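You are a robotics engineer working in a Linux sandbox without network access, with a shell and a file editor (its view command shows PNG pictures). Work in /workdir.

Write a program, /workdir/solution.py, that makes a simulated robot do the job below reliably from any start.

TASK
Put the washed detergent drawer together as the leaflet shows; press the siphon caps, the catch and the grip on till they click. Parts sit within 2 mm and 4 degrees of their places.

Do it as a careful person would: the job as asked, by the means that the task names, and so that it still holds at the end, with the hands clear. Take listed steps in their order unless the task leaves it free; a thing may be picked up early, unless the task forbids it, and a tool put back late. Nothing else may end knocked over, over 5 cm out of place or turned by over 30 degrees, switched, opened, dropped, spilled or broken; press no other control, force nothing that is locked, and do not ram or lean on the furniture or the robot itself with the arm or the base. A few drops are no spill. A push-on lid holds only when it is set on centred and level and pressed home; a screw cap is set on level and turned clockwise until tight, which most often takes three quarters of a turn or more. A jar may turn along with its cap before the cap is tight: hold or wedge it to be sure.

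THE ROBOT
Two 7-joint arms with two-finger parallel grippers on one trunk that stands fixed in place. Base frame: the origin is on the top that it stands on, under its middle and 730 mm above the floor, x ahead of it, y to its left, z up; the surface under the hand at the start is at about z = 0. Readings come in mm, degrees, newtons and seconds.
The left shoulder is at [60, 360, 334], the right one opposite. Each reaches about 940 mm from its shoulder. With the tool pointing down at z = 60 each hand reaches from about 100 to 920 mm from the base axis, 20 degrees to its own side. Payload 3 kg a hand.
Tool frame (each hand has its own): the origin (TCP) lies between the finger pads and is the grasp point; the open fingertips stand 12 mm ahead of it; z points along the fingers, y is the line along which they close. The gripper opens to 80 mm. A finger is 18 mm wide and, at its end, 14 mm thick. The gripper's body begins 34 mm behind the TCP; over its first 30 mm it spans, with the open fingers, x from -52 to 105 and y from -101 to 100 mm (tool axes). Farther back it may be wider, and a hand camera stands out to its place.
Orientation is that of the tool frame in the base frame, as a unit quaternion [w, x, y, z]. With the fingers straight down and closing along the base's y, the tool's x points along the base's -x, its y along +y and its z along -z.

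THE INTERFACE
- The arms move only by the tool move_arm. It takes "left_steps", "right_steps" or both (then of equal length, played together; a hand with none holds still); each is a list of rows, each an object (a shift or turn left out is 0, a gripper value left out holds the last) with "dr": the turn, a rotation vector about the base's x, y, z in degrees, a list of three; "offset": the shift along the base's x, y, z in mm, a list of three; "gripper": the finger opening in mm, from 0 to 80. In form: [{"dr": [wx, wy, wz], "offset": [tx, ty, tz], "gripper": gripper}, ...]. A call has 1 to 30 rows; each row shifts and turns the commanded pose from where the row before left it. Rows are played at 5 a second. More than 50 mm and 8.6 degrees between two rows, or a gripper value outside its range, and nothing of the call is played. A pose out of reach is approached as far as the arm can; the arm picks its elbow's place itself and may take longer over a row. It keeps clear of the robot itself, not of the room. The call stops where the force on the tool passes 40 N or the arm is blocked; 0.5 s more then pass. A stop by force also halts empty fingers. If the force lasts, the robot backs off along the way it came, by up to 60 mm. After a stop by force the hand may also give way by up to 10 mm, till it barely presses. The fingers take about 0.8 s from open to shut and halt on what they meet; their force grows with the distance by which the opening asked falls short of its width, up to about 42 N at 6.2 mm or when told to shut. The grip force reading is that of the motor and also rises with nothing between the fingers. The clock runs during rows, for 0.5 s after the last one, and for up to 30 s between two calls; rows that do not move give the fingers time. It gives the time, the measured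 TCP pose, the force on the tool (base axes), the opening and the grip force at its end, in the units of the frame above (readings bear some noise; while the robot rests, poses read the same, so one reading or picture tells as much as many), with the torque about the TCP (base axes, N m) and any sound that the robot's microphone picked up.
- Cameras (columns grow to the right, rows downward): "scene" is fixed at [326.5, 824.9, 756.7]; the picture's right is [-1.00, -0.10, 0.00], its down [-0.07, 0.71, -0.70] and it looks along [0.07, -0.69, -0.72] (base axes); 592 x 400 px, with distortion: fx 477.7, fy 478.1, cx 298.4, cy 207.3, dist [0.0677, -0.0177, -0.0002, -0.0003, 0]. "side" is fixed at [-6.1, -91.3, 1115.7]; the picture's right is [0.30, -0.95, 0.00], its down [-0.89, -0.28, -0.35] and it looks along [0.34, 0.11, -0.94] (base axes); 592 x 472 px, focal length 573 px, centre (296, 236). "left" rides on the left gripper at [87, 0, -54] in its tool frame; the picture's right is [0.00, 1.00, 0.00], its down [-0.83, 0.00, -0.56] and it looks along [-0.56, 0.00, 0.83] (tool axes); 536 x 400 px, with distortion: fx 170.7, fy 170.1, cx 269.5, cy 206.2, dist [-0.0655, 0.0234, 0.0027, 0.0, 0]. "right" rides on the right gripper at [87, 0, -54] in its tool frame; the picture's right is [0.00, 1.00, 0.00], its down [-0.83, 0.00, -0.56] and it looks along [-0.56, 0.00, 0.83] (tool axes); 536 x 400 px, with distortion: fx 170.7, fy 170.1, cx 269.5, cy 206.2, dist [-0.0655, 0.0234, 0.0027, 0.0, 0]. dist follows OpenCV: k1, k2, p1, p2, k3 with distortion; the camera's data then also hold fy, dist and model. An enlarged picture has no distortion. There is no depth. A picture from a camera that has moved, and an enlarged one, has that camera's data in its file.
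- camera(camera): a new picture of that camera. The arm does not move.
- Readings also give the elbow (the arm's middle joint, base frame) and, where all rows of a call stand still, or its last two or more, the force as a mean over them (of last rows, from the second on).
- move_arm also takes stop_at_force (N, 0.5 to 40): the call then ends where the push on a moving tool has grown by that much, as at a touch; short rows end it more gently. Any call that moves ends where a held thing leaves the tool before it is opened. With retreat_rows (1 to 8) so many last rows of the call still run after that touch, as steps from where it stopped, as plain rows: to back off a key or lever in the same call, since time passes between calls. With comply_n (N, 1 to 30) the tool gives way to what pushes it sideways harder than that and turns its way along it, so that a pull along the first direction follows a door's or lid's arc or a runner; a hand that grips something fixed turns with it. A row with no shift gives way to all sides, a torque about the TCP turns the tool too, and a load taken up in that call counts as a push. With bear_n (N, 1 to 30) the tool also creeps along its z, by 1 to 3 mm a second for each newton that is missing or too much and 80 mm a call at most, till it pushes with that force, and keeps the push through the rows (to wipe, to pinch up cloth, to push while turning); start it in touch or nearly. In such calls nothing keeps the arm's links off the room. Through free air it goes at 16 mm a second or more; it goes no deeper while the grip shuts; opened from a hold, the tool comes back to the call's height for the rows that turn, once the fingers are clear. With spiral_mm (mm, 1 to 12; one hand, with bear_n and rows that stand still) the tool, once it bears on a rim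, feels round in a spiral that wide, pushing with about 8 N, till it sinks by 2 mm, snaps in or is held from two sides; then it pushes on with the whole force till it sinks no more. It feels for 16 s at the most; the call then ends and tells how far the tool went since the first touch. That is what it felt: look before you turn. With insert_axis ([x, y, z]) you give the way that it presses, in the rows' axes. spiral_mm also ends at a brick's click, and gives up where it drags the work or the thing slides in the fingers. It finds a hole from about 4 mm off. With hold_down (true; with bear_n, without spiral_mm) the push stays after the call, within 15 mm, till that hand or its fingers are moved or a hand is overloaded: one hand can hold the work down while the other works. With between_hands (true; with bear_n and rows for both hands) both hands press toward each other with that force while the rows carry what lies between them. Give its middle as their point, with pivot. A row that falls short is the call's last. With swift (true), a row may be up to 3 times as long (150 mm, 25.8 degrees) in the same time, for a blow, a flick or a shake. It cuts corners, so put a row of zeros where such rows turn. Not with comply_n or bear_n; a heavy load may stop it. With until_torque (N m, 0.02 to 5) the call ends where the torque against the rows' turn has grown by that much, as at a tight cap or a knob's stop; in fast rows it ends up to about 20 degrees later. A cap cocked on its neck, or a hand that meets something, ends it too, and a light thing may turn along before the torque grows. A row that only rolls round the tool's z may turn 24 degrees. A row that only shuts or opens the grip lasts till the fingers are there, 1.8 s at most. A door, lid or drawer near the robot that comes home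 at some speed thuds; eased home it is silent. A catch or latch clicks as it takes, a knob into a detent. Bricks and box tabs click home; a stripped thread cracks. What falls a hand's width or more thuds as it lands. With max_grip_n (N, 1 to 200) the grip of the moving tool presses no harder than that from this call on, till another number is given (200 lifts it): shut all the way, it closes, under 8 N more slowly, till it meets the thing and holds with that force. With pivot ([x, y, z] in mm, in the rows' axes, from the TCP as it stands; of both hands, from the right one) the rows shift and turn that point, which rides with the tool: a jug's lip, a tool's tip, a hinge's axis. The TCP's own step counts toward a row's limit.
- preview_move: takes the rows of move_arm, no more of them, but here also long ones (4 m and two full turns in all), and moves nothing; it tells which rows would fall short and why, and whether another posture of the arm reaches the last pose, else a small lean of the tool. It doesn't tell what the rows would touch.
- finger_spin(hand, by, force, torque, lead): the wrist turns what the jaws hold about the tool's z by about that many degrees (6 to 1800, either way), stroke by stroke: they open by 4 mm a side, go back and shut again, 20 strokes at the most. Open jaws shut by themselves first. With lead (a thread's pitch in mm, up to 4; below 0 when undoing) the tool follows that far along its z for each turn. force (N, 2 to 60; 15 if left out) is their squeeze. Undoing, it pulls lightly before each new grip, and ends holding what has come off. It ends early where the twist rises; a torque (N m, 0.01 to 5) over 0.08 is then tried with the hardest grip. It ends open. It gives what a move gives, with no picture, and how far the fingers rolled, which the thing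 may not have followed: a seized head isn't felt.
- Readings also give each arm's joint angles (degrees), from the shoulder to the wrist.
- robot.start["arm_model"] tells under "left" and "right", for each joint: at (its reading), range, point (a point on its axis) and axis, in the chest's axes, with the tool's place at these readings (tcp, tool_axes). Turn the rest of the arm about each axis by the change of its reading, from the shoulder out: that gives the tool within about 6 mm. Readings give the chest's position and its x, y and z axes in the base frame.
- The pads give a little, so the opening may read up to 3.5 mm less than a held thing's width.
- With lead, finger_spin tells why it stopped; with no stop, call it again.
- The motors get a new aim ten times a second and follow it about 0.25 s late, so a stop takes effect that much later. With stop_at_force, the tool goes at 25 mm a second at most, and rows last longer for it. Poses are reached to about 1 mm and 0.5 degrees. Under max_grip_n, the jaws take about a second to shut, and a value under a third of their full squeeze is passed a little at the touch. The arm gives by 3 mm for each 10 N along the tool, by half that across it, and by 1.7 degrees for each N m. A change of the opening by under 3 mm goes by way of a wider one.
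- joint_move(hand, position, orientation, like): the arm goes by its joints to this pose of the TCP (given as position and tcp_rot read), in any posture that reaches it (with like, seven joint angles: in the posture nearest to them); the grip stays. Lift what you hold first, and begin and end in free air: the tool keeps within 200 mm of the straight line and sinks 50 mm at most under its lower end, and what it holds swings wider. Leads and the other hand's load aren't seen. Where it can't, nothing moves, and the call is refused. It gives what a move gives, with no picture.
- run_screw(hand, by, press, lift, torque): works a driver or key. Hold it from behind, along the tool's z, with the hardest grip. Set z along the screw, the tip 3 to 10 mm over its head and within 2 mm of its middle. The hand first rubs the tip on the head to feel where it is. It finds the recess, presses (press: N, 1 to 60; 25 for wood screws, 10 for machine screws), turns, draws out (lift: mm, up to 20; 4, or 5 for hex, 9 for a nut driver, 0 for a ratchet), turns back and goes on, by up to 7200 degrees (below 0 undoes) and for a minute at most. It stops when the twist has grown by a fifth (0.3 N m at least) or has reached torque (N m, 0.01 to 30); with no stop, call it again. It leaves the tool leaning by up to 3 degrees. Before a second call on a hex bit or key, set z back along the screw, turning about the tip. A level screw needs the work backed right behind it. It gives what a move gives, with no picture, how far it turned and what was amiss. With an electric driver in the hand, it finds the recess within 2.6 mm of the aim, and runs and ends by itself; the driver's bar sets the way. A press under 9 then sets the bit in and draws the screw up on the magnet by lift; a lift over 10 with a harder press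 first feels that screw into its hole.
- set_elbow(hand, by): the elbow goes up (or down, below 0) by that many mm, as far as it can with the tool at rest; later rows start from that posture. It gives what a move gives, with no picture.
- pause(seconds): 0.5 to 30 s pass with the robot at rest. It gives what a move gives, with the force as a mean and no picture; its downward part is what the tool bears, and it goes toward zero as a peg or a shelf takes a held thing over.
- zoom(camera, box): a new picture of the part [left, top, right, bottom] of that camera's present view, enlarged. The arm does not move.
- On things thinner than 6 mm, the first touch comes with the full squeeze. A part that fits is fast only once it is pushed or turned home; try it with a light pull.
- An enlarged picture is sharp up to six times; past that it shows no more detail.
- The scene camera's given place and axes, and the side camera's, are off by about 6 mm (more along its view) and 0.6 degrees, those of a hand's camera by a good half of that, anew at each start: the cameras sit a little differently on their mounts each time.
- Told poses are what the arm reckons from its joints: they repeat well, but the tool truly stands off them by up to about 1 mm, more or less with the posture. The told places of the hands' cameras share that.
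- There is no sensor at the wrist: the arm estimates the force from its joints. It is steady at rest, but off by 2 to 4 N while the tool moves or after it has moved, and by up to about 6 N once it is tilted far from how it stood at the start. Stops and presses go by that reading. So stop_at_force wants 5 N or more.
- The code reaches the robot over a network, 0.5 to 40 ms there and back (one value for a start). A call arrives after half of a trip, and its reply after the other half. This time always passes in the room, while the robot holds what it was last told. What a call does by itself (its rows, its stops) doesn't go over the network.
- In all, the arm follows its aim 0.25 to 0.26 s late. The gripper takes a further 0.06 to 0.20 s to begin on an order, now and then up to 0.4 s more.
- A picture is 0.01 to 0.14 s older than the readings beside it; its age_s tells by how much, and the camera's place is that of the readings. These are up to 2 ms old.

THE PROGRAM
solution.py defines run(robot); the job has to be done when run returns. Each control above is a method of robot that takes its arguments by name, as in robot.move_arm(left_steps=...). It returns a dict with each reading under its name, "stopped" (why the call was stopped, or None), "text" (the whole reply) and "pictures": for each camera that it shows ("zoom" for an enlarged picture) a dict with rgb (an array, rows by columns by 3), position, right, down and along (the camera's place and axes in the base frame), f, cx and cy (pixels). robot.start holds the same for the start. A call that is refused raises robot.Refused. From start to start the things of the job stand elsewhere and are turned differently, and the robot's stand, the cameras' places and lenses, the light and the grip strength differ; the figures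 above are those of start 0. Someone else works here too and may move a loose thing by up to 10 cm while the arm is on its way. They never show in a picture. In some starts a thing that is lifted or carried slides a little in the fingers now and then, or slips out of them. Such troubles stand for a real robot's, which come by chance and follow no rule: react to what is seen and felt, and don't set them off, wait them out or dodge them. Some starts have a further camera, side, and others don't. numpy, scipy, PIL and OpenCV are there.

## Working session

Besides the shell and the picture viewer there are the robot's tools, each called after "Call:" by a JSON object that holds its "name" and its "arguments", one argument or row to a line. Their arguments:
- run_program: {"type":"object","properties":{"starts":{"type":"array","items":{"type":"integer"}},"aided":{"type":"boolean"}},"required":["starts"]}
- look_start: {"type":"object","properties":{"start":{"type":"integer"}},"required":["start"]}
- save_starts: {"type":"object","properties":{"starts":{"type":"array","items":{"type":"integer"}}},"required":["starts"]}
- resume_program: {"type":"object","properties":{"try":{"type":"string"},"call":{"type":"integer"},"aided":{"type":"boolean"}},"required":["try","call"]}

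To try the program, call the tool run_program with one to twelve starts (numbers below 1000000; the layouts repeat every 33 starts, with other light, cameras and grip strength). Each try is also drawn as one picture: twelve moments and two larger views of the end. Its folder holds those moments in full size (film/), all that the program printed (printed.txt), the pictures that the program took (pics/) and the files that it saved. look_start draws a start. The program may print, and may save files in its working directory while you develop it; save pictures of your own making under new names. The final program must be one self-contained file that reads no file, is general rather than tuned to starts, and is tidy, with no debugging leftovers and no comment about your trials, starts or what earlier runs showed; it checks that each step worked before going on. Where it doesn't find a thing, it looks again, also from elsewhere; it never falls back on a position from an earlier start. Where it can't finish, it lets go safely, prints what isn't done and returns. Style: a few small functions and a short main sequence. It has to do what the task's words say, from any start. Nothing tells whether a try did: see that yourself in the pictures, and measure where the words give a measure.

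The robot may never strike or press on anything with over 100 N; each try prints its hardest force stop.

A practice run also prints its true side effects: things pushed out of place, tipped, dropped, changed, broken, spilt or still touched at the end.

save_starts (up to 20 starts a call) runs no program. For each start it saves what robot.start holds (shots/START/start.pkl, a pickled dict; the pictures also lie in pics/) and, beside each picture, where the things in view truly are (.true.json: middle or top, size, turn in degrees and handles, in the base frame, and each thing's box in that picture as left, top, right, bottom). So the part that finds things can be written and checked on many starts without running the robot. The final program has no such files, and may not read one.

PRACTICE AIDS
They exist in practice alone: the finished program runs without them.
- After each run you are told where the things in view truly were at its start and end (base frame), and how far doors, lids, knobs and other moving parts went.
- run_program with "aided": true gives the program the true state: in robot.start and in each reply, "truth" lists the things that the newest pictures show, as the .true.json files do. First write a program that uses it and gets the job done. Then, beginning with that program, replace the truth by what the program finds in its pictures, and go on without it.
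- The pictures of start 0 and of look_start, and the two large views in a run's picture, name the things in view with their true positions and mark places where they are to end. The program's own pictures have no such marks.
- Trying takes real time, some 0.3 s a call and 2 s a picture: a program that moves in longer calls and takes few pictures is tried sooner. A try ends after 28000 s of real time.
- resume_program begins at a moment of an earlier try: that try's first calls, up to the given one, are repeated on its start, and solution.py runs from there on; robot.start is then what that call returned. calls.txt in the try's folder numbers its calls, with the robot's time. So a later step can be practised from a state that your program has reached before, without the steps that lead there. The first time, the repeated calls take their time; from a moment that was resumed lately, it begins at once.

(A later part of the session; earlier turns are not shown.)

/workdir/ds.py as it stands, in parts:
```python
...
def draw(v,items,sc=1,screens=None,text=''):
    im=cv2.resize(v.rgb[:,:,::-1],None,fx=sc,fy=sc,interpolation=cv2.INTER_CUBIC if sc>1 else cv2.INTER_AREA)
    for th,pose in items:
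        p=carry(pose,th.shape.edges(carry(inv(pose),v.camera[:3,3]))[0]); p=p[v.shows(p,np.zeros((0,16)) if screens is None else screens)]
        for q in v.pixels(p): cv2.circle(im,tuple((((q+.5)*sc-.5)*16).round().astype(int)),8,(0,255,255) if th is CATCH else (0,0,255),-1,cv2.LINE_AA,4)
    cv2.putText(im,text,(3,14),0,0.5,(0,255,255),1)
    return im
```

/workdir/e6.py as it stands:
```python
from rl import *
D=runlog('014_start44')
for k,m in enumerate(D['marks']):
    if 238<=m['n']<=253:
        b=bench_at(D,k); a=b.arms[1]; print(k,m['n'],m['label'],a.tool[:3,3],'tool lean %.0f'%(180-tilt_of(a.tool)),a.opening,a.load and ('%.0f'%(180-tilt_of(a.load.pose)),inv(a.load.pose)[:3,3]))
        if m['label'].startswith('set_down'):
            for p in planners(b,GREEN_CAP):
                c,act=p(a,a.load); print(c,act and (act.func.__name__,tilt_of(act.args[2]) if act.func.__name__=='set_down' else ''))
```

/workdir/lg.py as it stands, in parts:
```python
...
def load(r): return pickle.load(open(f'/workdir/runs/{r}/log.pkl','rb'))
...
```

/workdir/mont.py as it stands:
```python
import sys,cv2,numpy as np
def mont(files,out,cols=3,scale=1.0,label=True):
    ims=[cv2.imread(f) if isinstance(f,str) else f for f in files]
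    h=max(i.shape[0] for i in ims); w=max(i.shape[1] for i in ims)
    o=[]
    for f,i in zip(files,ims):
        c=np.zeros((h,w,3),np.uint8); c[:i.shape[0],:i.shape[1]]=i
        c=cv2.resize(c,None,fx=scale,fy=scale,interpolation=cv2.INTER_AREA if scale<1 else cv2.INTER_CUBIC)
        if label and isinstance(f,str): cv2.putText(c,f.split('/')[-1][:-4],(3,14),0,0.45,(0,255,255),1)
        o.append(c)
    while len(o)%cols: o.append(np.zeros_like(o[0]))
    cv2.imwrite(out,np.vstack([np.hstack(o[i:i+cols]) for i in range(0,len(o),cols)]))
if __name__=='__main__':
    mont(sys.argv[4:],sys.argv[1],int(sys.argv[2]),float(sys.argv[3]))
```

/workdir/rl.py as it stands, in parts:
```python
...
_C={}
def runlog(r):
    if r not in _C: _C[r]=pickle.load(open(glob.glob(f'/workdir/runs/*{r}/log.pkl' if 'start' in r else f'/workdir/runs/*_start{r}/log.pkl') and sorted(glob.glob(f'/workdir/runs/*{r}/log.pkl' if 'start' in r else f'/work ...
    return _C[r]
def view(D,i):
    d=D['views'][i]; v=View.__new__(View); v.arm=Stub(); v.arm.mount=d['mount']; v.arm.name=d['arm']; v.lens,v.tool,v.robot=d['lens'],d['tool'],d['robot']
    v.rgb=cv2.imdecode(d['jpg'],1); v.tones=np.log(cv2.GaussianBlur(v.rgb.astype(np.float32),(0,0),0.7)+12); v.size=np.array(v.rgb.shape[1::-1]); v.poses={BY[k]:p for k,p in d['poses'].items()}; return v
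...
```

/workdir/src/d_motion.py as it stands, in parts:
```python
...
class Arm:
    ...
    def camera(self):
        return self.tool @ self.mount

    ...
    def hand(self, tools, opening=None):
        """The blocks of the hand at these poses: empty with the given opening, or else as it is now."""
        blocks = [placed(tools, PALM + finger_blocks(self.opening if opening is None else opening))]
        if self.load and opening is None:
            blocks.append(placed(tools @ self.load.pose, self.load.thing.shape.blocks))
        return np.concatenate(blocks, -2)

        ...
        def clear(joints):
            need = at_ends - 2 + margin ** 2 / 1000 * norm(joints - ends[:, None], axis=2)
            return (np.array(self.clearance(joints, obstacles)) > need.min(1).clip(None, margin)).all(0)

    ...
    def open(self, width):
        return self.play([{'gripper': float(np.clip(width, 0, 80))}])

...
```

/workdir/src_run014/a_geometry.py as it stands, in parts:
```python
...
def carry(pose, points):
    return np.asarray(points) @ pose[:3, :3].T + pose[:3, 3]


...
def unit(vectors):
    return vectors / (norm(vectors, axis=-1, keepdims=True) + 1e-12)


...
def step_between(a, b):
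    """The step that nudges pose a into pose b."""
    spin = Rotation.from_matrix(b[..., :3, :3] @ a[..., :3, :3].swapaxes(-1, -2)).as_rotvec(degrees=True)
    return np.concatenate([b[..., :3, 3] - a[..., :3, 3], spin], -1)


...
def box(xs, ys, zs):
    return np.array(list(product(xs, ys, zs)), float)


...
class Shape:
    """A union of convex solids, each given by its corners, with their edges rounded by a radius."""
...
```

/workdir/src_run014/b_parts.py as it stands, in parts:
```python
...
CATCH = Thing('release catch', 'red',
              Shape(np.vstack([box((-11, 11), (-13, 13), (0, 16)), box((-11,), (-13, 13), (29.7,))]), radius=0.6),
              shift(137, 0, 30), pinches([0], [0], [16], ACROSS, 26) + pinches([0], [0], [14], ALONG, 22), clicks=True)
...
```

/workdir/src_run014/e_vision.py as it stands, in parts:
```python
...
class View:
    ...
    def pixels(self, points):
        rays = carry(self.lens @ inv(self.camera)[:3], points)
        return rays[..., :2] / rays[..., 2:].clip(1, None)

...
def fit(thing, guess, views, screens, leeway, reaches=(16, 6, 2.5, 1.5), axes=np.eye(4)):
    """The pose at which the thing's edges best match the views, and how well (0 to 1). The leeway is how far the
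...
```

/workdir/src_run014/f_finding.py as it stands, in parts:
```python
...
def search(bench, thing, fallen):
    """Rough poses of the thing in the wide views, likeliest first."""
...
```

```bash
cd /workdir; n=$(grep "heard: pop" runs/014_start87/log.txt | awk '{print $1}'); echo $n; awk -v a=$((n-8)) -v b=$((n+6)) '$1>=a && $1<=b' runs/014_start87/log.txt | cut -c1-420; grep "truth release" runs/014_start87/log.txt | tail; echo; grep -h "heard" runs/014*/log.txt | sed -e 's/.*heard/heard/' | cut -c1-60 | sort | uniq -c | sort -rn | head -20
```

```text
404
 396   685    truth release catch (185.0, -15.0, 100.0) -85.0 0
 396   685    go r joint    -> [184.6, -14.7, 100.0] F [-1.0, -0.7, -0.2] w 25.6 
 396   687 > aim right
 397   687    fit 203 view 76 release catch match 0.45 moved [-1.3  1.2 -0.8  5.9  0.3  0.1] [183.9 -12.1  82.5] yaw -85.2 tilt 6.5
 398   687    fit 204 view 77 drawer body match 0.45 moved [ 0.   0.7 -0.5  0.1 -0.1  0.3] [174.7 123.2  -0.5] yaw -85.6 tilt 0.2
 398   687 < aim right cpu 1 
 399   687    truth release catch (186.0, -14.0, 87.0) -86.0 7
 399   687    approach r move_ 3 [  1.1   0.6 -12.1] {'stop_at_force': 12} -> [186.0, -14.1, 87.6] F [-0.8, 0.7, 0.6] w 25.6 
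 400   688    truth release catch (185.0, -14.0, 79.0) -86.0 6
 400   688    approach r move_ 2 [-0.3  0.  -8.7] {'stop_at_force': 12} -> [185.3, -14.4, 78.7] F [-1.0, 0.1, 1.3] w 25.6 
 401   689    truth release catch (185.0, -14.0, 72.0) -85.0 6
 401   689    approach r move_ 2 [ 0.4  0.3 -6.8] {'stop_at_force': 12} -> [185.4, -13.9, 72.3] F [0.0, 0.4, 1.3] w 25.6 
 401   690 > press_home right
 402   690    truth release catch (185.0, -13.0, 46.0) -86.0 6
 402   690    press_home r move_ 16 [  0.    0.  -31.4] {'stop_at_force': 8} -> [185.8, -13.6, 46.2] F [0.1, -0.8, 3.5] w 25.6 stopped in row 15 (right hand): the force on the tool changed by as much as was asked; the commanded pose now lies on the row's line, as far along as the tool got
 403   694    truth detergent drawer body (176.0, 109.0, 27.0) -86.0 0
 403   694    truth long divider (177.0, 123.0, 29.0) -85.0 0
 403   694    truth liquid gate (146.0, 71.0, 35.0) 5.0 0
 403   694    truth filling cover (210.0, 126.0, 62.0) -85.0 0
 403   694    truth siphon cap (207.0, 185.0, 27.0) -108.0 0
 403   694    truth siphon cap (216.0, 66.0, 27.0) -75.0 0
 403   694    truth release catch (185.0, -14.0, 45.0) -86.0 1
 403   694    press_home r move_ 16 [  0.   0. -16.] {'stop_at_force': 35} -> [185.5, -13.3, 43.2] F [1.5, -1.8, 6.2] w 25.6 heard: snap stops so far: 1, the hardest at 40 N stopped in row 12 (right hand): the force on the tool passed its limit at 40 N (the readings are from after the stop); the commanded pose is now the measured one
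 403   697    left over [-0.2  0.8 -3.7  0.5 -0.1  0. ]
 403   697 < press_home right cpu 0 
 404   697    truth detergent drawer body (176.0, 109.0, 28.0) -85.0 0
 404   697    truth long divider (178.0, 123.0, 30.0) -85.0 0
 404   697    truth liquid gate (146.0, 70.0, 35.0) 5.0 0
 404   697    truth siphon cap (216.0, 66.0, 27.0) -74.0 0
 404   697    truth release catch (185.0, -14.0, 45.0) -86.0 0
 404   697    release r move_ 1 [0 0 0]  -> [185.4, -13.4, 43.3] F [0.7, -0.2, 1.6] w 35.6 heard: pop stops so far: 1, the hardest at 40 N
 405   698    release r move_ 6 [-0.4  6.4 59.7]  -> [184.4, -7.1, 102.6] F [-0.4, -0.5, 1.4] w 80.0 stops so far: 1, the hardest at 40 N
 405   700 < insert right cpu 1 
 405   700 < assemble release catch cpu 56 
 405   700 > assemble front panel
 405   700 > next_move front panel
 405   700 > inspect front panel
 406   700    go r joint    -> [426.0, -115.4, 379.0] F [0.5, -0.6, 0.0] w 80.0 stops so far: 1, the hardest at 40 N
 407   703    go r joint    -> [321.2, -360.2, 659.9] F [0.3, 0.0, 0.0] w 80.0 stops so far: 1, the hardest at 40 N
 408   705    go l joint    -> [493.3, 121.7, 417.7] F [0.4, 0.4, 0.2] w 80.0 stops so far: 1, the hardest at 40 N
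 409   707    go l joint    -> [312.7, -84.2, 140.2] F [1.4, 0.4, 1.8] w 80.0 stops so far: 1, the hardest at 40 N
 410   709    fit 205 view 78 front panel match 0.50 moved [ 2.  -1.3 -0.1 -0.4 -0.3 -0.5] [ 339.8 -114.1   -0.1] yaw -86.1 tilt 0.5
 410   709    fit 206 view 78 front panel match 0.21 moved [-3.4 -4.6 -0.5  0.  -0.1 -0.7] [ 334.4 -117.5   -0.5] yaw 93.7 tilt 0.1
 410   709    fit 207 view 78 front panel match 0.50 moved [ 0.2 -0.3 -0.1 -0.4 -0.3  0. ] [ 339.8 -114.1   -0.1] yaw -86.1 tilt 0.5
 410   709    fit 208 view 78 front panel match 0.17 moved [ 0.2 -2.7  0.1  0.  -0.1 -0.2] [ 339.7 -116.5    0.1] yaw 93.7 tilt 0.1
 410   709 < inspect front panel cpu 2 True
 410   709 < next_move front panel cpu 14 
 410   709 > pick right
 399   687    truth release catch (186.0, -14.0, 87.0) -86.0 7
 400   688    truth release catch (185.0, -14.0, 79.0) -86.0 6
 401   689    truth release catch (185.0, -14.0, 72.0) -85.0 6
 402   690    truth release catch (185.0, -13.0, 46.0) -86.0 6
 403   694    truth release catch (185.0, -14.0, 45.0) -86.0 1
 404   697    truth release catch (185.0, -14.0, 45.0) -86.0 0
 431   750    truth release catch (187.0, -16.0, 45.0) -83.0 0
 470   812    truth release catch (187.0, -17.0, 45.0) -83.0 0
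 471   818    truth release catch (186.0, -17.0, 45.0) -83.0 0
 472   821    truth release catch (186.0, -18.0, 45.0) -83.0 0

      7 heard: snap
      6 heard: snap stops so far: 1, the hardest at 40 N stopped in 
      4 heard: snap stopped in row 16 (right hand): the force on the
      3 heard: snap stopped in row 15 (right hand): the force on the
      2 heard: snap stopped in row 9 (right hand): the force on the 
      2 heard: snap stopped in row 9 (left hand): the force on the t
      2 heard: snap stopped in row 8 (left hand): the force on the t
      2 heard: snap stopped in row 21 (right hand): the force on the
      2 heard: snap stopped in row 21 (left hand): the force on the 
      2 heard: snap stopped in row 11 (right hand): the force on the
      1 heard: thud stopped (right hand): the held thing left the to
      1 heard: snap stopped in row 22 (right hand): the force on the
      1 heard: snap stopped in row 20 (right hand): the force on the
      1 heard: snap stopped in row 20 (left hand): the force on the 
      1 heard: snap stopped in row 16 (left hand): the force on the 
      1 heard: snap stopped in row 15 (left hand): the force on the 
      1 heard: pop stops so far: 1, the hardest at 40 N
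```

```bash
cd /workdir; grep -h "heard: snap" runs/014*/log.txt | cut -c1-260 | head -60
```

```text
 187   345    press_home r move_ 16 [  0.   0. -16.] {'stop_at_force': 35} -> [369.5, 113.3, 33.7] F [0.0, 0.5, 1.0] w 17.5 heard: snap stopped in row 16 (right hand): the force on the tool changed by as much as was asked; the commanded pose now lies on the ro
 209   382    press_home r move_ 22 [  0.    0.  -42.7] {'stop_at_force': 8} -> [249.4, 111.1, 34.5] F [-1.1, -1.7, 2.9] w 18.5 heard: snap stopped in row 22 (right hand): the force on the tool changed by as much as was asked; the commanded pose now lies on th
 281   512    press_home r move_ 11 [  0.    0.  -21.4] {'stop_at_force': 8} -> [170.3, 145.6, 45.8] F [0.0, 0.6, 0.3] w 25.7 heard: snap stops so far: 1, the hardest at 40 N stopped in row 10 (right hand): the force on the tool changed by as much as was asked
 334   598    press_home r move_ 9 [  0.    0.  -17.6] {'stop_at_force': 8} -> [442.9, 150.1, 91.3] F [-0.1, 0.7, 0.1] w 36.3 heard: snap stops so far: 1, the hardest at 40 N stopped in row 8 (right hand): the force on the tool changed by as much as was asked;
 231   489    press_home l move_ 16 [  0.   0. -16.] {'stop_at_force': 35} -> [378.9, 43.1, 33.7] F [-1.0, -0.7, 1.1] w 17.4 head pan, tilt: [-17.0, 65.8] heard: snap stopped in row 15 (left hand): the force on the tool changed by as much as was asked; the com
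 165   307    press_home l move_ 16 [  0.   0. -16.] {'stop_at_force': 35} -> [238.3, 58.8, 26.4] F [-1.8, 1.9, 22.8] w 18.2 head pan, tilt: [-11.5, 60.9] heard: snap
 186   339    press_home l move_ 22 [  0.    0.  -43.2] {'stop_at_force': 8} -> [357.5, 67.7, 32.9] F [-0.7, -0.4, -0.7] w 17.5 head pan, tilt: [-11.5, 60.9] heard: snap stopped in row 20 (left hand): the force on the tool changed by as much as was asked; the 
 445   805    press_home r move_ 16 [  0.    0.  -31.1] {'stop_at_force': 8} -> [432.9, 32.7, 44.4] F [1.7, -1.7, 2.1] w 25.7 head pan, tilt: [-11.5, 60.9] heard: snap stopped in row 16 (right hand): the force on the tool changed by as much as was asked; the c
 505   905    press_home l move_ 9 [  0.    0.  -16.5] {'stop_at_force': 8} -> [162.9, 19.2, 91.3] F [-1.0, 1.3, 0.8] w 36.6 head pan, tilt: [-11.5, 60.9] heard: snap stopped in row 9 (left hand): the force on the tool changed by as much as was asked; the comm
 237   452    press_home r move_ 22 [  0.    0.  -43.5] {'stop_at_force': 8} -> [148.9, 46.4, 34.6] F [0.4, -1.3, -0.7] w 17.2 heard: snap stopped in row 21 (right hand): the force on the tool changed by as much as was asked; the commanded pose now lies on the
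 280   540    press_home r move_ 16 [  0.   0. -16.] {'stop_at_force': 35} -> [129.4, 156.2, 33.4] F [-0.6, 0.2, 3.2] w 17.2 heard: snap stopped in row 15 (right hand): the force on the tool changed by as much as was asked; the commanded pose now lies on the r
 334   635    press_home r move_ 16 [  0.    0.  -31.4] {'stop_at_force': 8} -> [163.7, 234.2, 45.7] F [1.2, -0.5, 2.3] w 25.8 heard: snap stopped in row 15 (right hand): the force on the tool changed by as much as was asked; the commanded pose now lies on the
 389   728    press_home l move_ 9 [  0.    0.  -17.7] {'stop_at_force': 8} -> [169.2, -35.2, 91.8] F [-1.2, 0.1, 2.6] w 36.5 heard: snap stopped in row 8 (left hand): the force on the tool changed by as much as was asked; the commanded pose now lies on the ro
 319   486    press_home l move_ 22 [  0.    0.  -43.1] {'stop_at_force': 8} -> [360.8, 210.6, 34.3] F [1.6, -0.2, -1.8] w 18.6 heard: snap stopped in row 21 (left hand): the force on the tool changed by as much as was asked; the commanded pose now lies on the
 345   537    press_home r move_ 16 [  0.   0. -16.] {'stop_at_force': 35} -> [245.1, 242.8, 35.0] F [-3.3, -7.5, 28.9] w 18.6 heard: snap
 432   710    press_home r move_ 11 [  0.    0.  -21.8] {'stop_at_force': 8} -> [191.9, 266.5, 46.4] F [0.0, 0.9, 2.1] w 25.9 heard: snap stopped in row 11 (right hand): the force on the tool changed by as much as was asked; the commanded pose now lies on the 
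 493   812    press_home r move_ 9 [  0.    0.  -16.8] {'stop_at_force': 8} -> [462.5, 249.1, 92.1] F [0.4, 1.4, 1.4] w 36.2 heard: snap stopped in row 9 (right hand): the force on the tool changed by as much as was asked; the commanded pose now lies on the ro
 291   577    press_home r move_ 16 [  0.   0. -16.] {'stop_at_force': 35} -> [235.7, 220.5, 29.2] F [0.9, -5.3, 22.2] w 17.9 heard: snap
 314   616    press_home l move_ 22 [  0.    0.  -42.9] {'stop_at_force': 8} -> [280.6, 108.7, 34.0] F [-0.2, 0.9, -2.1] w 17.3 heard: snap stopped in row 21 (left hand): the force on the tool changed by as much as was asked; the commanded pose now lies on the
 402   801    press_home r move_ 16 [  0.    0.  -31.4] {'stop_at_force': 8} -> [274.0, 21.9, 46.4] F [0.6, 0.4, 2.2] w 25.9 heard: snap stopped in row 15 (right hand): the force on the tool changed by as much as was asked; the commanded pose now lies on the r
 494   989    press_home r move_ 9 [  0.    0.  -17.3] {'stop_at_force': 8} -> [221.3, 293.2, 97.1] F [0.7, -0.1, 2.3] w 36.2 heard: snap stopped in row 9 (right hand): the force on the tool changed by as much as was asked; the commanded pose now lies on the r
 248   432    press_home r move_ 16 [  0.   0. -16.] {'stop_at_force': 35} -> [455.0, 197.7, 33.9] F [-3.0, -9.5, 28.2] w 17.3 heard: snap
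 269   466    press_home r move_ 16 [  0.   0. -16.] {'stop_at_force': 35} -> [442.0, 79.2, 34.0] F [-5.6, -7.8, 31.5] w 18.0 heard: snap
 319   554    press_home l move_ 16 [  0.    0.  -30.4] {'stop_at_force': 8} -> [395.1, 8.4, 52.1] F [-1.1, 0.2, 1.6] w 25.6 heard: snap stopped in row 16 (left hand): the force on the tool changed by as much as was asked; the commanded pose now lies on the ro
 367   634    press_home l move_ 9 [  0.    0.  -16.9] {'stop_at_force': 8} -> [427.7, 277.9, 90.6] F [-1.5, 0.6, 2.7] w 36.2 heard: snap stopped in row 8 (left hand): the force on the tool changed by as much as was asked; the commanded pose now lies on the ro
 167   314    press_home r move_ 22 [  0.    0.  -42.9] {'stop_at_force': 8} -> [168.5, 94.8, 36.4] F [-0.1, 0.3, 0.0] w 17.1 heard: snap stopped in row 21 (right hand): the force on the tool changed by as much as was asked; the commanded pose now lies on the 
 197   369    press_home r move_ 16 [  0.   0. -16.] {'stop_at_force': 35} -> [278.9, 141.5, 32.4] F [1.4, 1.4, -0.7] w 18.6 heard: snap stopped in row 16 (right hand): the force on the tool changed by as much as was asked; the commanded pose now lies on the r
 328   557    press_home l move_ 16 [  0.   0. -16.] {'stop_at_force': 35} -> [362.7, 125.4, 43.7] F [-1.5, 0.0, 6.2] w 25.8 heard: snap stops so far: 1, the hardest at 40 N stopped in row 14 (left hand): the force on the tool changed by as much as was asked; 
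 457   829    press_home r move_ 9 [  0.    0.  -17.1] {'stop_at_force': 8} -> [90.3, 93.0, 90.9] F [3.0, -0.7, 2.7] w 36.3 heard: snap stops so far: 1, the hardest at 40 N stopped in row 9 (right hand): the force on the tool changed by as much as was asked; t
 267   413    press_home r move_ 16 [  0.   0. -16.] {'stop_at_force': 35} -> [205.1, 177.0, 28.3] F [-0.5, -4.6, 23.2] w 17.2 heard: snap
 288   450    press_home r move_ 22 [  0.    0.  -42.9] {'stop_at_force': 8} -> [187.2, 58.1, 33.8] F [0.2, -0.3, -2.4] w 18.4 heard: snap stopped in row 20 (right hand): the force on the tool changed by as much as was asked; the commanded pose now lies on the
 403   694    press_home r move_ 16 [  0.   0. -16.] {'stop_at_force': 35} -> [185.5, -13.3, 43.2] F [1.5, -1.8, 6.2] w 25.6 heard: snap stops so far: 1, the hardest at 40 N stopped in row 12 (right hand): the force on the tool passed its limit at 40 N (the re
 524   930    press_home r move_ 9 [  0.    0.  -16.5] {'stop_at_force': 8} -> [201.8, 256.9, 97.8] F [0.1, 1.1, 1.1] w 36.4 heard: snap stops so far: 1, the hardest at 40 N stopped in row 9 (right hand): the force on the tool changed by as much as was asked; 
 228   427    press_home r move_ 16 [  0.   0. -16.] {'stop_at_force': 35} -> [343.6, 146.7, 31.7] F [-1.1, -1.0, 0.7] w 17.2 heard: snap stopped in row 16 (right hand): the force on the tool changed by as much as was asked; the commanded pose now lies on the 
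 250   465    press_home r move_ 16 [  0.   0. -16.] {'stop_at_force': 35} -> [223.6, 149.7, 29.6] F [-5.4, -3.8, 25.8] w 18.7 heard: snap
 329   608    press_home r move_ 11 [  0.    0.  -20.9] {'stop_at_force': 8} -> [149.9, 160.1, 45.5] F [-1.6, -1.3, 0.1] w 25.8 heard: snap stopped in row 11 (right hand): the force on the tool changed by as much as was asked; the commanded pose now lies on th
 393   718    press_home l move_ 9 [  0.    0.  -17.1] {'stop_at_force': 8} -> [412.1, 215.6, 95.9] F [0.9, 1.0, -0.1] w 36.3 heard: snap stopped in row 9 (left hand): the force on the tool changed by as much as was asked; the commanded pose now lies on the ro
```

```bash
cd /workdir; cat > e7.py <<'E'
import re,glob,sys
names={'long':'long divider','short':'short divider','liquid':'liquid gate','blue':'siphon cap','green':'siphon cap','filling':'filling cover','release':'release catch','front':'front panel','pull':'pull grip'}
from collections import defaultdict
R=defaultdict(list)
for f in sorted(glob.glob('runs/%s*/log.txt'%sys.argv[1])):
    T={};cur=None;st=0
    for l in open(f):
        m=re.match(r' *(\d+) +\d+ +truth (.*) \((.*)\) (\S+) (\S+)',l)
        if m: T[m[2]]=(eval(m[3]),float(m[4]),float(m[5])); continue
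        m=re.search(r'> assemble (\w+)',l)
        if m: cur=names[m[1]]
        if '> aim' in l: before=T.get(cur); st=1
        if st and 'approach' in l:
            st+=1
            if st==3 and before: R[cur].append('%s:%.0f>%.0f'%(f.split('start')[1].split('/')[0],before[2],T[cur][2])); st=0
for k,v in R.items(): print(k,*v)
E
python3 e7.py 014; python3 e7.py 011
```

```text
long divider 34:1>1 44:1>1 50:0>1 52:1>1 56:0>0 63:0>0 70:0>0 84:0>1 86:0>1 87:0>2 87:14>0 92:1>1
short divider 34:1>1 44:0>1 50:1>1 52:1>1 56:0>0 56:0>0 56:0>0 63:0>3 63:2>0 70:1>1 84:0>0 86:0>1 87:1>1 87:1>1 92:0>1
liquid gate 34:0>1 44:1>1 50:0>2 52:0>0 63:0>1 70:0>1 84:0>1 86:0>1 87:0>1 92:0>1
siphon cap 34:0>0 34:0>0 44:0>0 50:0>0 50:0>0 52:0>0 52:0>0 63:0>0 63:0>0 70:0>0 70:0>0 84:0>1 84:0>0 86:3>0 86:0>0 87:0>0 87:0>1 92:0>0 92:0>0
filling cover 34:0>0 50:0>1 52:1>0 63:0>0 70:0>1 84:0>0 86:0>0 87:0>0 92:0>0
release catch 34:0>1 50:0>1 52:0>1 63:1>1 70:0>0 84:0>1 86:0>6 87:0>6 92:1>0
front panel 34:0>1 50:0>0 52:0>1 63:0>1 70:4>1 84:0>0 86:0>0 87:0>1 87:1>0 92:1>1
pull grip 34:0>0 50:0>1 52:0>1 63:0>0 70:7>0 84:0>0 86:0>1 87:0>1 92:1>1
long divider 67:0>0 68:3>0 69:1>1 70:0>0 76:0>1 78:0>1 84:0>1 85:0>1 86:0>0 87:0>1 92:1>1
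short divider 67:0>1 68:1>1 69:2>1 70:0>1 76:0>1 78:0>3 84:0>1 85:0>1 86:0>1 87:2>1 87:1>1 87:1>1 92:0>1
liquid gate 67:0>1 68:0>0 69:0>2 76:0>1 78:0>2 78:15>0 78:0>1 84:0>1 85:2>0 86:0>2
siphon cap 67:0>1 67:0>1 68:1>1 68:0>0 69:0>1 69:0>0 76:0>0 76:1>0 78:0>0 78:0>0 84:1>0 84:0>0 85:0>0 85:0>0 86:0>0 86:0>0
filling cover 67:0>0 68:0>1 69:1>0 76:0>0 78:0>1 84:0>0 85:0>0 86:0>0
release catch 67:0>1 68:2>1 69:0>1 76:0>1 78:0>2 84:0>2 85:0>0 85:0>1
front panel 67:2>1 68:1>1 69:0>0 76:0>1 78:0>1 84:0>1 85:0>1
pull grip 67:0>1 68:2>1 69:0>0 76:0>0 78:1>1 84:0>1 85:0>0
```

```bash
cd /workdir; cat ds.py | head -40; cat t_aim.py; time python3 e6.py
```

```text
"""offline access to the collected pictures through the program's own classes"""
import glob,pickle,time,sys,os
os.environ['OPENBLAS_NUM_THREADS']='1'
import numpy as np
np.set_printoptions(suppress=True,precision=2,linewidth=170)
for f in sorted(glob.glob('/workdir/src/[a-h]_*.py')): exec(compile(open(f).read(),f,'exec'))
from mont import mont
NAMES={'detergent drawer body':BODY,'leaflet':LEAFLET,'long divider':LONG,'short divider':SHORT,'liquid gate':GATE,'filling cover':COVER,'front panel':PANEL,'pull grip':GRIP,'release catch':CATCH}
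ALL=[LEAFLET,BODY,RACK]+STEPS; BY={t.name:t for t in ALL}
def true_poses(truth):
    out={}; caps=[STEPS[3],STEPS[4]]
    for t in truth:
        th=NAMES.get(t['name']) or caps.pop(0)
        tilt=90 if t['tilt']>45 else 0
        out[th]=shift(*t['centre'])@turn(Z,t['yaw'])@turn(X,tilt)@shift(*-th.shape.middle)
    if SHORT in out: out[RACK]=shift(*out[SHORT][:2,3])
    return out
class R: pass
def dataset(n,run='008'):
    L,S=pickle.load(open(f'/workdir/runs/{run}_start{n}/log.pkl','rb')); r=R(); r.start=S; b=Bench(r); V=[]
    for l in L:
        b.readings.update(l['state']); v=View(b.arms[l['cam']=='right'],l); v.tag=l['tag']; V.append(v)
    return b,V,true_poses(S['truth'])
RUNS=[35,37,42,44,50,52,57,59,63,65]
def draw(v,items,sc=1,screens=None,text=''):
    im=cv2.resize(v.rgb[:,:,::-1],None,fx=sc,fy=sc,interpolation=cv2.INTER_CUBIC if sc>1 else cv2.INTER_AREA)
    for th,pose in items:
        p=carry(pose,th.shape.edges(carry(inv(pose),v.camera[:3,3]))[0]); p=p[v.shows(p,np.zeros((0,16)) if screens is None else screens)]
        for q in v.pixels(p): cv2.circle(im,tuple((((q+.5)*sc-.5)*16).round().astype(int)),8,(0,255,255) if th is CATCH else (0,0,255),-1,cv2.LINE_AA,4)
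    cv2.putText(im,text,(3,14),0,0.5,(0,255,255),1)
    return im
from rl import *
import rl,collections
from multiprocessing import Pool
LEE=[(3,2,5,.7,3,.7),(2,2,5,.7,1,.7),(1,2,5,.5,.5,.5)]
def one(r):
    D=runlog(r); F=D['fits']; out=[]
    for k,m in enumerate(D['marks']):
        if not m['label'].startswith('aim'): continue
        ld=m['arms'][m['label'].endswith('right')][1]; th=BY[ld[0]]
        if ld[-1]>1: continue
        vs=[i for i,v in enumerate(D['views']) if m['n']<v['n']<=D['marks'][k+1]['n']]
        if len(vs) not in(2,4): continue
        def body(i):
            f=[f for f in F if f['view']==i][0]; return fit(BODY,f['guess'],[view(D,i)],f['screens'],*f['a'])[0]
        v=view(D,vs[-1]); b=body(vs[-2]); views=[v]; ang=0
        if len(vs)==4: s=view(D,vs[0]); s.tool=b@inv(body(vs[1]))@s.tool; views=[s,v]; ang=np.degrees(np.arccos(s.camera[:3,2]@v.camera[:3,2]))
        T=truth_at(r,D['views'][vs[-1]]['n']); name=th.name if th.name in T else 'siphon cap'
        B=Bench.__new__(Bench); B.poses=v.poses; B.rough=set(); res=[]
        for lee in LEE:
            g=v.tool@ld[1]; p,mt=fit(th,g,views,B.things(th),lee,(14,6,2.5,1.5,1),v.tool)
            e=(carry(p,th.shape.middle)-carry(b,BODY.shape.middle))-(T[name][0]-T['detergent drawer body'][0])
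            st=step_between(inv(v.tool)@g,inv(v.tool)@p); res.append([*(e@p[:3,:3]),st[4],st[3],mt])
        out.append((th.name,r,ang,T[name][2],res))
    rl._C.clear(); return out
if __name__=='__main__':
    runs=[os.path.basename(d) for d in sorted(glob.glob('runs/%s_start*'%sys.argv[1]))]
    A=sum(Pool(2).map(one,runs),[]); G=collections.defaultdict(list)
    for n,r,ang,t,res in A:
        res=np.array(res)
        if abs(res[0,:3]).max()<30: G[n].append(res)
        if 1.6<abs(res[1,:2]).max()<30 or res[1,5]<.27: print(n,r[-2:],'%.0f'%ang,t,*res.round(1)[:2])
    for k,v in G.items():
        v=np.array(v); print(k[:12],len(v),*np.sqrt((v[...,:5]**2).mean(0)).round(1),v[...,5].min(0))
64 247 next_move green siphon cap [ 174.81 -423.33   70.52] tool lean 60 22.6 ('60', array([ 3.4 ,  1.61, 39.5 ]))
65 247 set_down right [ 174.81 -423.33   70.52] tool lean 60 22.6 ('60', array([ 3.4 ,  1.61, 39.5 ]))
inf None
inf None
inf None
31.43610363076123 ('set_down', np.float64(44.99982741278409))
66 253 next_move green siphon cap [ 593.11 -211.93   94.82] tool lean 10 79.8 None
67 253 inspect green siphon cap [ 593.11 -211.93   94.82] tool lean 10 79.8 None
real	0m6.522s
user	0m6.034s
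sys	0m0.297s
```

```bash
cd /workdir; for r in 34 50 52 63 70 84 86 87 92; do awk '/> aim/{f=1} f&&/fit .*release catch/{print FILENAME, $0} /< aim/{f=0}' runs/014_start$r/log.txt | cut -c10-160; done; 
```

```text
start34/log.txt  276   508    fit 168 view 59 release catch match 0.70 moved [ 0.1  1.7  0.4  0.2 -0.1  0.5] [171.7 145.   73.7] yaw -177.9 tilt 0.3
start50/log.txt  440   802    fit 515 view 75 release catch match 0.50 moved [ 1.1  0.5  1.7  0.2  0.8 -0.3] [437.7  33.3  75.5] yaw 2.4 tilt 0.9
start52/log.txt  329   632    fit 144 view 65 release catch match 0.71 moved [-0.7 -1.5  0.7 -1.5  0.1  0.1] [164.6 233.1  83.4] yaw 91.3 tilt 1.4
start63/log.txt  427   706    fit 180 view 64 release catch match 0.69 moved [ 0.8 -0.7  0.5  0.5 -0.4  0.2] [191.9 268.1  83.9] yaw 176.2 tilt 1.0
start70/log.txt  397   798    fit 352 view 82 release catch match 0.71 moved [-0.9 -0.1  0.1  0.3  0.4  0.1] [272.8  20.7  83.2] yaw -68.4 tilt 0.3
start84/log.txt  314   550    fit 117 view 57 release catch match 0.63 moved [ 0.5 -0.7 -0.3  0.5 -0.4  0. ] [397.9   7.7  82.7] yaw -97.0 tilt 0.8
start86/log.txt  322   550    fit 243 view 61 release catch match 0.46 moved [-0.3 -1.  -0.9 -2.   5.9  0. ] [362.7 123.1  82.5] yaw 16.8 tilt 6.5
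start87/log.txt  397   687    fit 203 view 76 release catch match 0.45 moved [-1.3  1.2 -0.8  5.9  0.3  0.1] [183.9 -12.1  82.5] yaw -85.2 tilt 6.5
start92/log.txt  324   605    fit 173 view 62 release catch match 0.75 moved [ 0.3 -0.6  0.6  0.3 -0.1  0.2] [146.8 158.7  74.2] yaw -168.2 tilt 0.3
```

```bash
cd /workdir; python3 rl.py 87 2 1.0 f203 86:f243 70:f352 63:f180; python3 -c "
from PIL import Image; print(Image.open('/workdir/pics/m.png').size)"
```

```text
(1072, 792)
```

View /workdir/pics/m.png

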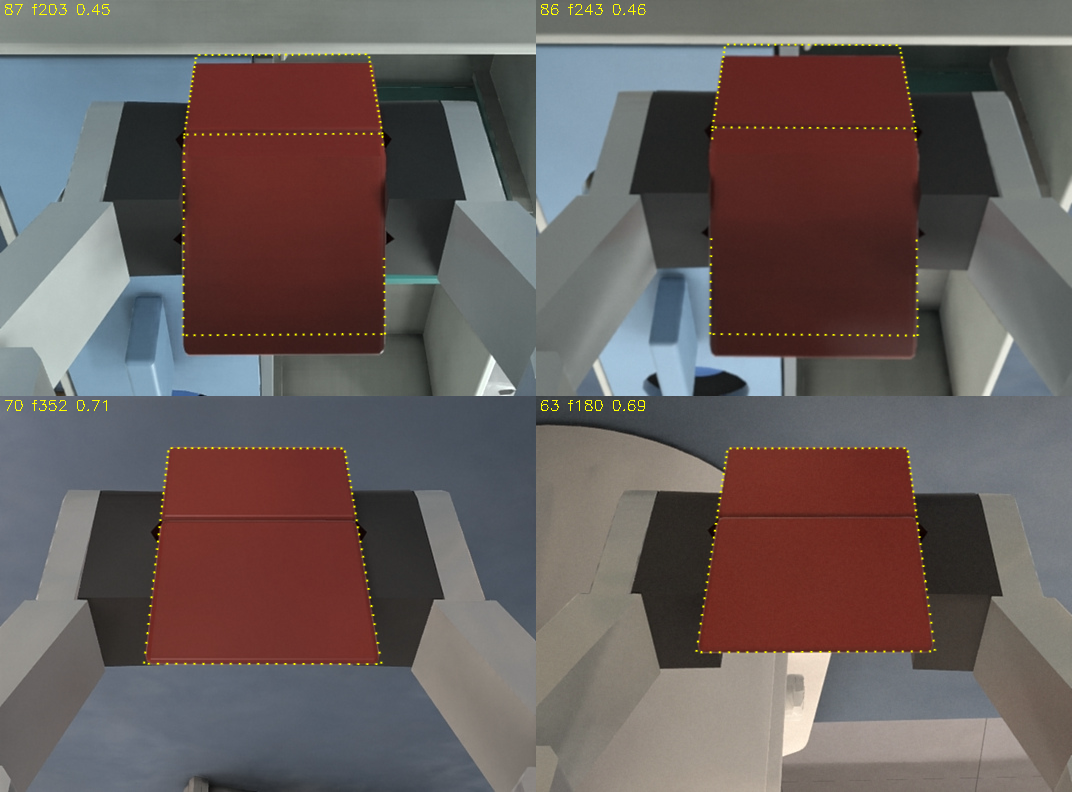

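```bash
cd /workdir; cat > e8.py <<'E'
from rl import *
ims=[]
for r,i in (('87',203),('86',243),('50',515),('84',117)):
    D=runlog('014_start'+r); f=D['fits'][i]; v=view(D,f['view'])
    ims.append(draw(v,[(CATCH,f['guess'])],1,f['screens'],r+' guess'))
    for lee,re in (((3,2,5,.7,3,.7),(14,6,2.5,1.5,1)),((3,2,5,.7,3,.7),(6,2.5,1.5,1)),((3,2,5,.7,3,.7),(2.5,1.5,1)),((1,1,1,.7,1,.7),(2.5,1.5,1))):
        p,m=fit(CATCH,f['guess'],[v],f['screens'],lee,re,v.tool); print(r,re,'%.2f'%m,step_between(f['guess'],p))
    ims.append(draw(v,[(CATCH,p)],1,f['screens'],r+' fit'))
mont(ims,'pics/m.png',4,0.6)
E
python3 e8.py
```

```text
87 (14, 6, 2.5, 1.5, 1) 0.47 [-1.26  1.13 -0.82  5.84  0.27  0.13]
87 (6, 2.5, 1.5, 1) 0.32 [-1.54 -2.87  3.41  8.79  0.46 -0.02]
87 (2.5, 1.5, 1) 0.44 [-1.31 -0.8   1.89  1.02 -0.02  0.42]
87 (2.5, 1.5, 1) 0.45 [-1.31 -0.81  1.87  0.74 -0.1   0.41]
86 (14, 6, 2.5, 1.5, 1) 0.46 [-0.34 -1.02 -0.92 -2.01  5.88  0.03]
86 (6, 2.5, 1.5, 1) 0.42 [ 2.01 -0.15 -1.3  -0.18  0.8  -0.16]
86 (2.5, 1.5, 1) 0.40 [ 1.07 -0.66  1.71 -0.52  1.07  0.69]
86 (2.5, 1.5, 1) 0.38 [ 1.05 -0.66  1.7  -0.43  0.79  0.57]
50 (14, 6, 2.5, 1.5, 1) 0.51 [ 1.11  0.52  1.74  0.15  0.8  -0.25]
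50 (6, 2.5, 1.5, 1) 0.50 [ 1.16  0.48  1.77  0.08  0.78 -0.1 ]
50 (2.5, 1.5, 1) 0.49 [ 1.18  0.47  1.78  0.07  0.76 -0.12]
50 (2.5, 1.5, 1) 0.48 [ 1.03  0.58  1.7   0.18  0.81 -0.55]
84 (14, 6, 2.5, 1.5, 1) 0.59 [ 0.78  0.01  0.67 -0.45 -0.23  0.05]
84 (6, 2.5, 1.5, 1) 0.62 [ 0.45 -0.74 -0.34  0.54 -0.38 -0.05]
84 (2.5, 1.5, 1) 0.64 [ 0.46 -0.72 -0.32  0.54 -0.39  0.03]
84 (2.5, 1.5, 1) 0.59 [ 0.4  -0.33 -0.06  1.24 -0.26 -0.15]
```

View /workdir/pics/m.png

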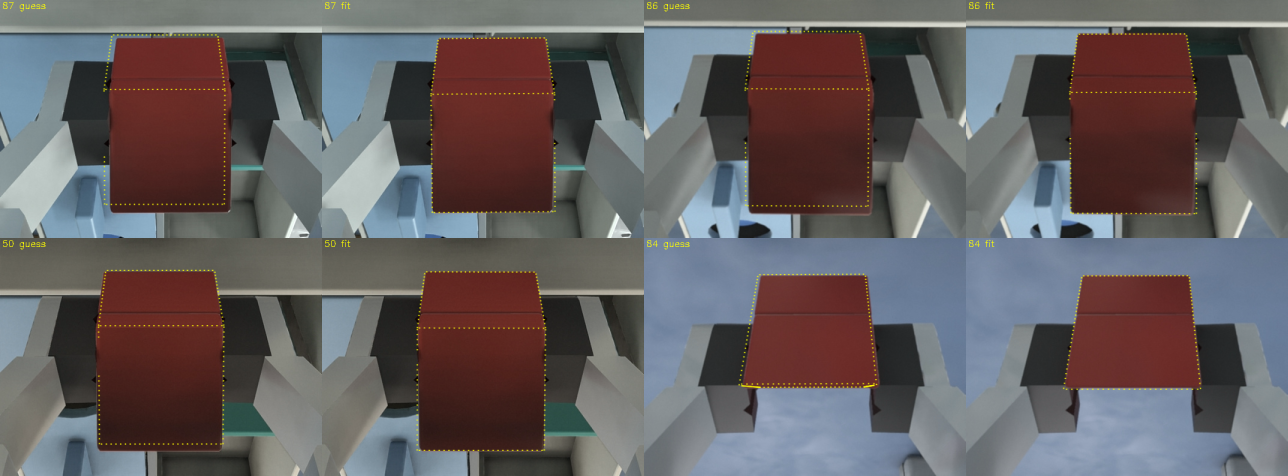

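```bash
cd /workdir; cat > e8.py <<'E'
from rl import *
import rl
L=[]
for d in sorted(glob.glob('runs/01[14]_start*')):
    r=os.path.basename(d); D=runlog(r); seen={}
    for f in D['fits']:
        if f['thing']=='release catch' and f['match']>0.35 and f['match']>seen.get(f['view'],{'match':0})['match']: seen[f['view']]=f
    for i,f in seen.items():
        v=view(D,i); e=carry(inv(f['pose']),v.camera[:3,3]); L.append((r,i,e,f,D['views'][i]))
    rl._C.clear()
pickle.dump(L,open('catch.pkl','wb')); print(len(L))
L.sort(key=lambda x:-abs(unit(x[2])[1]))
ims=[]
for r,i,e,f,d in L[:12]:
    v=view({'views':[d]},0); c=v.pixels(carry(f['pose'],CATCH.shape.bounds)); lo=(c.min(0)-15).clip(0).astype(int); hi=(c.max(0)+15).astype(int)
    im=draw(v,[(CATCH,f['pose'])],3,f['screens'])[3*lo[1]:3*hi[1],3*lo[0]:3*hi[0]]; ims.append(cv2.resize(im,(330,330))); print(r,i,unit(e),f['match'])
mont(ims,'pics/m.png',4,1)
E
python3 e8.py
```

```text
131
011_start76 81 [-0.06  1.    0.01] 0.5556442986516711
014_start50 70 [ 0.   -0.84  0.54] 0.5910740343497939
014_start50 72 [-0.13 -0.83  0.54] 0.5383157229023653
011_start67 56 [-0.01 -0.74  0.68] 0.5239703838755971
014_start92 59 [0.03 0.74 0.68] 0.498767211595256
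014_start34 56 [-0.02 -0.73  0.68] 0.5394095395025864
011_start76 79 [0.53 0.7  0.48] 0.4512154243594125
011_start76 75 [0.31 0.69 0.66] 0.4462954101835214
014_start50 53 [ 0.5  -0.66  0.56] 0.5613568353031823
011_start69 65 [-0.11 -0.65  0.75] 0.4943855394817721
011_start86 56 [-0.05 -0.64  0.77] 0.4744012877717117
011_start86 102 [-0.03 -0.64  0.77] 0.5033085651954173
```

View /workdir/pics/m.png

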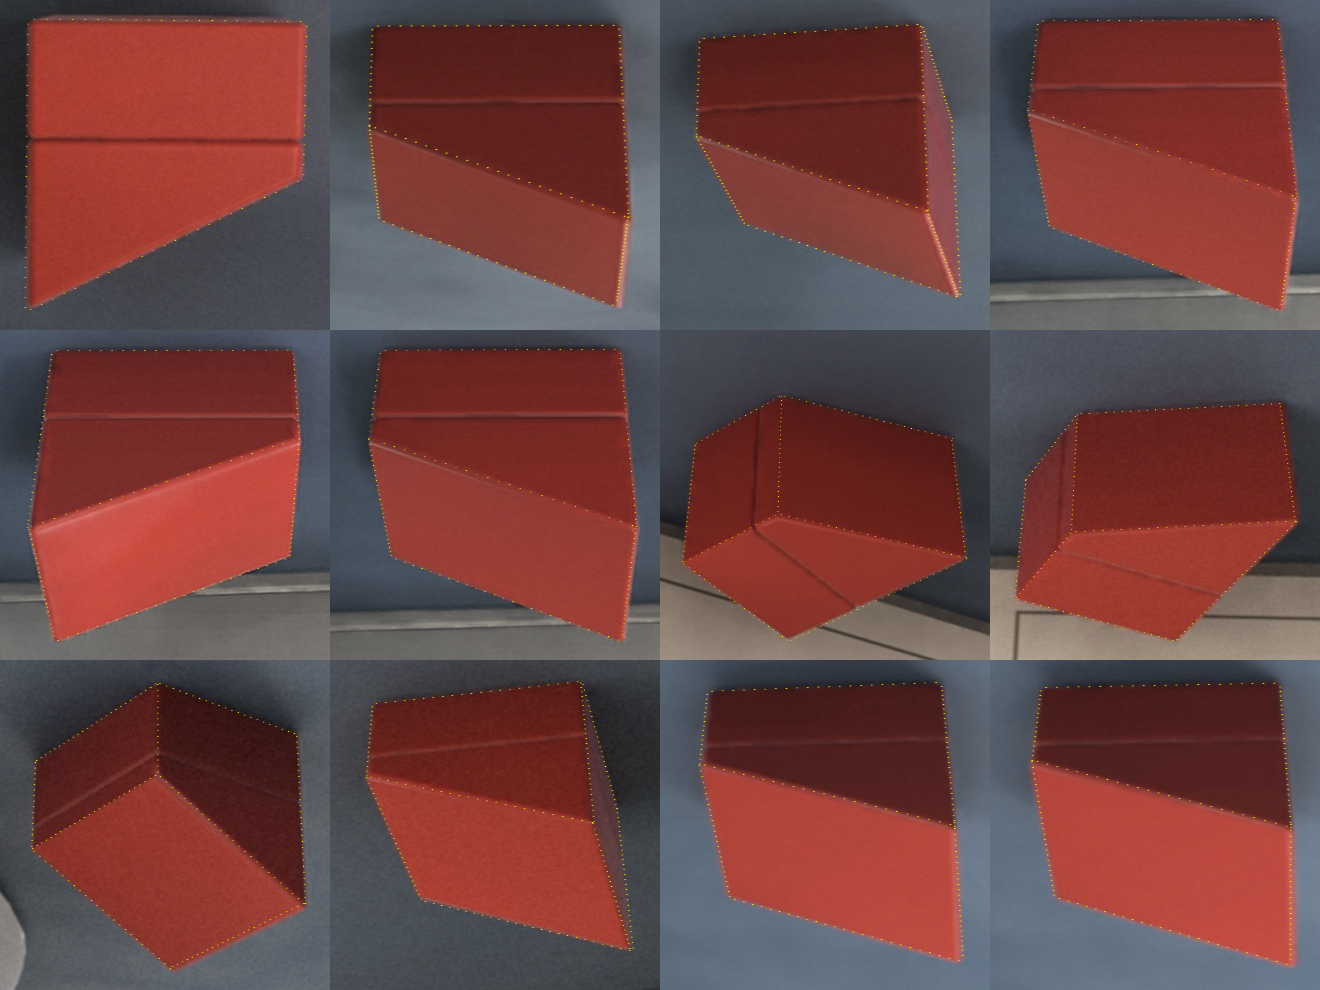

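```bash
cd /workdir; cat > e8.py <<'E'
from rl import *
L=pickle.load(open('catch.pkl','rb'))
def mk(top,r,seam=12): return Shape(box((-11, 11), (-13, 13), (0, seam)), np.vstack([box((-11, 11), (-13, 13), (seam, 16)), box((-11,), (-13, 13), (top,))]), radius=r)
for name,sh in (('old',CATCH.shape),('seam',mk(29.7,.6)),('30',mk(30,.6)),('30 .3',mk(30,.3)),('30.3',mk(30.3,.5))):
    CATCH.shape=sh; hand=[]; M=[]
    for r,i,e,f,d in L:
        v=view({'views':[d]},0); p,m=fit(CATCH,f['guess'],[v],f['screens'],*f['a']); M.append(m)
        if len(f['a'])==3: hand.append([m,*step_between(inv(v.tool)@f['guess'],inv(v.tool)@p)[[2,4]]])
    print(name,np.mean(M).round(3)); print(np.array(hand).T.round(1))
E
python3 e8.py
```

```text
old 0.508
[[ 0.5  0.6  0.7  0.4  0.5  0.5  0.6  0.7  0.5  0.7  0.7  0.7  0.6  0.5  0.4  0.7]
 [-1.6  3.4 -0.1 -2.7 -1.6  0.6 -0.2 -0.4 -1.7 -1.1 -0.5 -0.1 -0.6  0.8 -1.9 -0.6]
 [-0.9 -2.1  0.9 -0.7 -1.5  1.7  2.1  0.1 -0.8  1.5  0.3  0.4 -0.4 -6.3 -1.   0.1]]
seam 0.44
[[ 0.5  0.6  0.6  0.4  0.5  0.5  0.6  0.6  0.5  0.6  0.6  0.7  0.6  0.4  0.4  0.6]
 [-1.5  3.5 -0.1 -2.6 -1.6  0.5 -0.5 -0.3 -1.8 -1.  -0.5  0.1  0.3 -1.6 -1.9 -0.7]
 [-1.3 -2.1  0.8 -1.1 -1.3  1.7  1.5  0.1 -0.9  1.7  0.3 -1.1  0.5 -1.3 -1.   0.1]]
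30 0.451
[[ 0.5  0.5  0.6  0.5  0.5  0.5  0.6  0.7  0.6  0.7  0.7  0.7  0.6  0.4  0.5  0.8]
 [-1.2  3.5 -0.  -2.2 -1.1  0.9 -0.2 -0.2 -1.3 -1.  -0.3  0.   0.3 -1.3 -1.4 -0.6]
 [-0.5 -2.5  0.2 -0.5 -0.7  1.1  0.5 -0.6 -0.3 -0.1 -0.3 -0.3  0.7 -0.7 -0.3 -0.6]]
30 .3 0.458
[[ 0.5  0.5  0.6  0.5  0.5  0.6  0.7  0.7  0.6  0.7  0.6  0.6  0.6  0.4  0.5  0.7]
 [-0.5  3.7  0.1 -1.5 -0.5  0.8 -0.2 -0.1 -0.6 -0.8 -0.2  0.1  0.6 -1.  -0.7 -0.4]
 [ 0.  -2.6 -0.1  0.2  0.9 -0.2 -0.9 -0.9 -0.1 -0.9 -0.5 -0.7  0.3  1.1 -0.1 -0.8]]
30.3 0.446
[[ 0.5  0.6  0.7  0.5  0.5  0.6  0.6  0.6  0.6  0.6  0.6  0.7  0.6  0.5  0.5  0.7]
 [-0.6  3.5  0.1 -1.5 -0.6  0.7 -0.3 -0.  -0.6 -0.8 -0.2  0.2  0.6 -0.9 -0.7 -0.4]
 [ 0.2 -2.9 -0.6  0.1  1.5 -0.8 -1.6 -1.4  0.2 -1.7 -1.1 -1.2 -0.8  0.7  0.3 -1.4]]
```

```bash
cd /workdir; sed -i "s/^for name,sh in .*/def ns(top,r): return Shape(np.vstack([box((-11, 11), (-13, 13), (0, 16)), box((-11,), (-13, 13), (top,))]), radius=r)\nfor name,sh in (('noseam 30 .4',ns(30,.4)),('30 .4',mk(30,.4))):/; s/np.mean(M).round(3)/np.percentile(M,[0,5,25,50])/" e8.py; python3 e8.py
```

```text
noseam 30 .4 [0.34 0.4  0.44 0.48]
[[ 0.6  0.6  0.7  0.5  0.5  0.7  0.7  0.8  0.6  0.8  0.7  0.7  0.6  0.5  0.3  0.8]
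 [-0.7  3.6  0.1 -1.9 -0.6  0.8 -0.3 -0.2 -0.9 -0.9 -0.3  0.1  0.5  1.2 -2.4 -0.5]
 [-0.2 -2.5  0.   0.1 -0.6 -0.1 -0.7 -0.8 -0.2 -0.7 -0.5 -0.6  0.5 -6.3 -8.4 -0.8]]
30 .4 [0.33 0.36 0.39 0.43]
[[ 0.5  0.5  0.6  0.4  0.5  0.5  0.6  0.7  0.6  0.7  0.6  0.6  0.6  0.4  0.5  0.7]
 [-0.8  3.6  0.1 -1.8 -0.7  1.1 -0.1 -0.2 -0.8 -0.9 -0.3  0.1  0.5 -1.  -0.9 -0.5]
 [-0.2 -2.5  0.   0.1 -0.6  0.9 -0.1 -0.8 -0.1 -0.7 -0.5 -0.5  0.5  0.3 -0.2 -0.8]]
```

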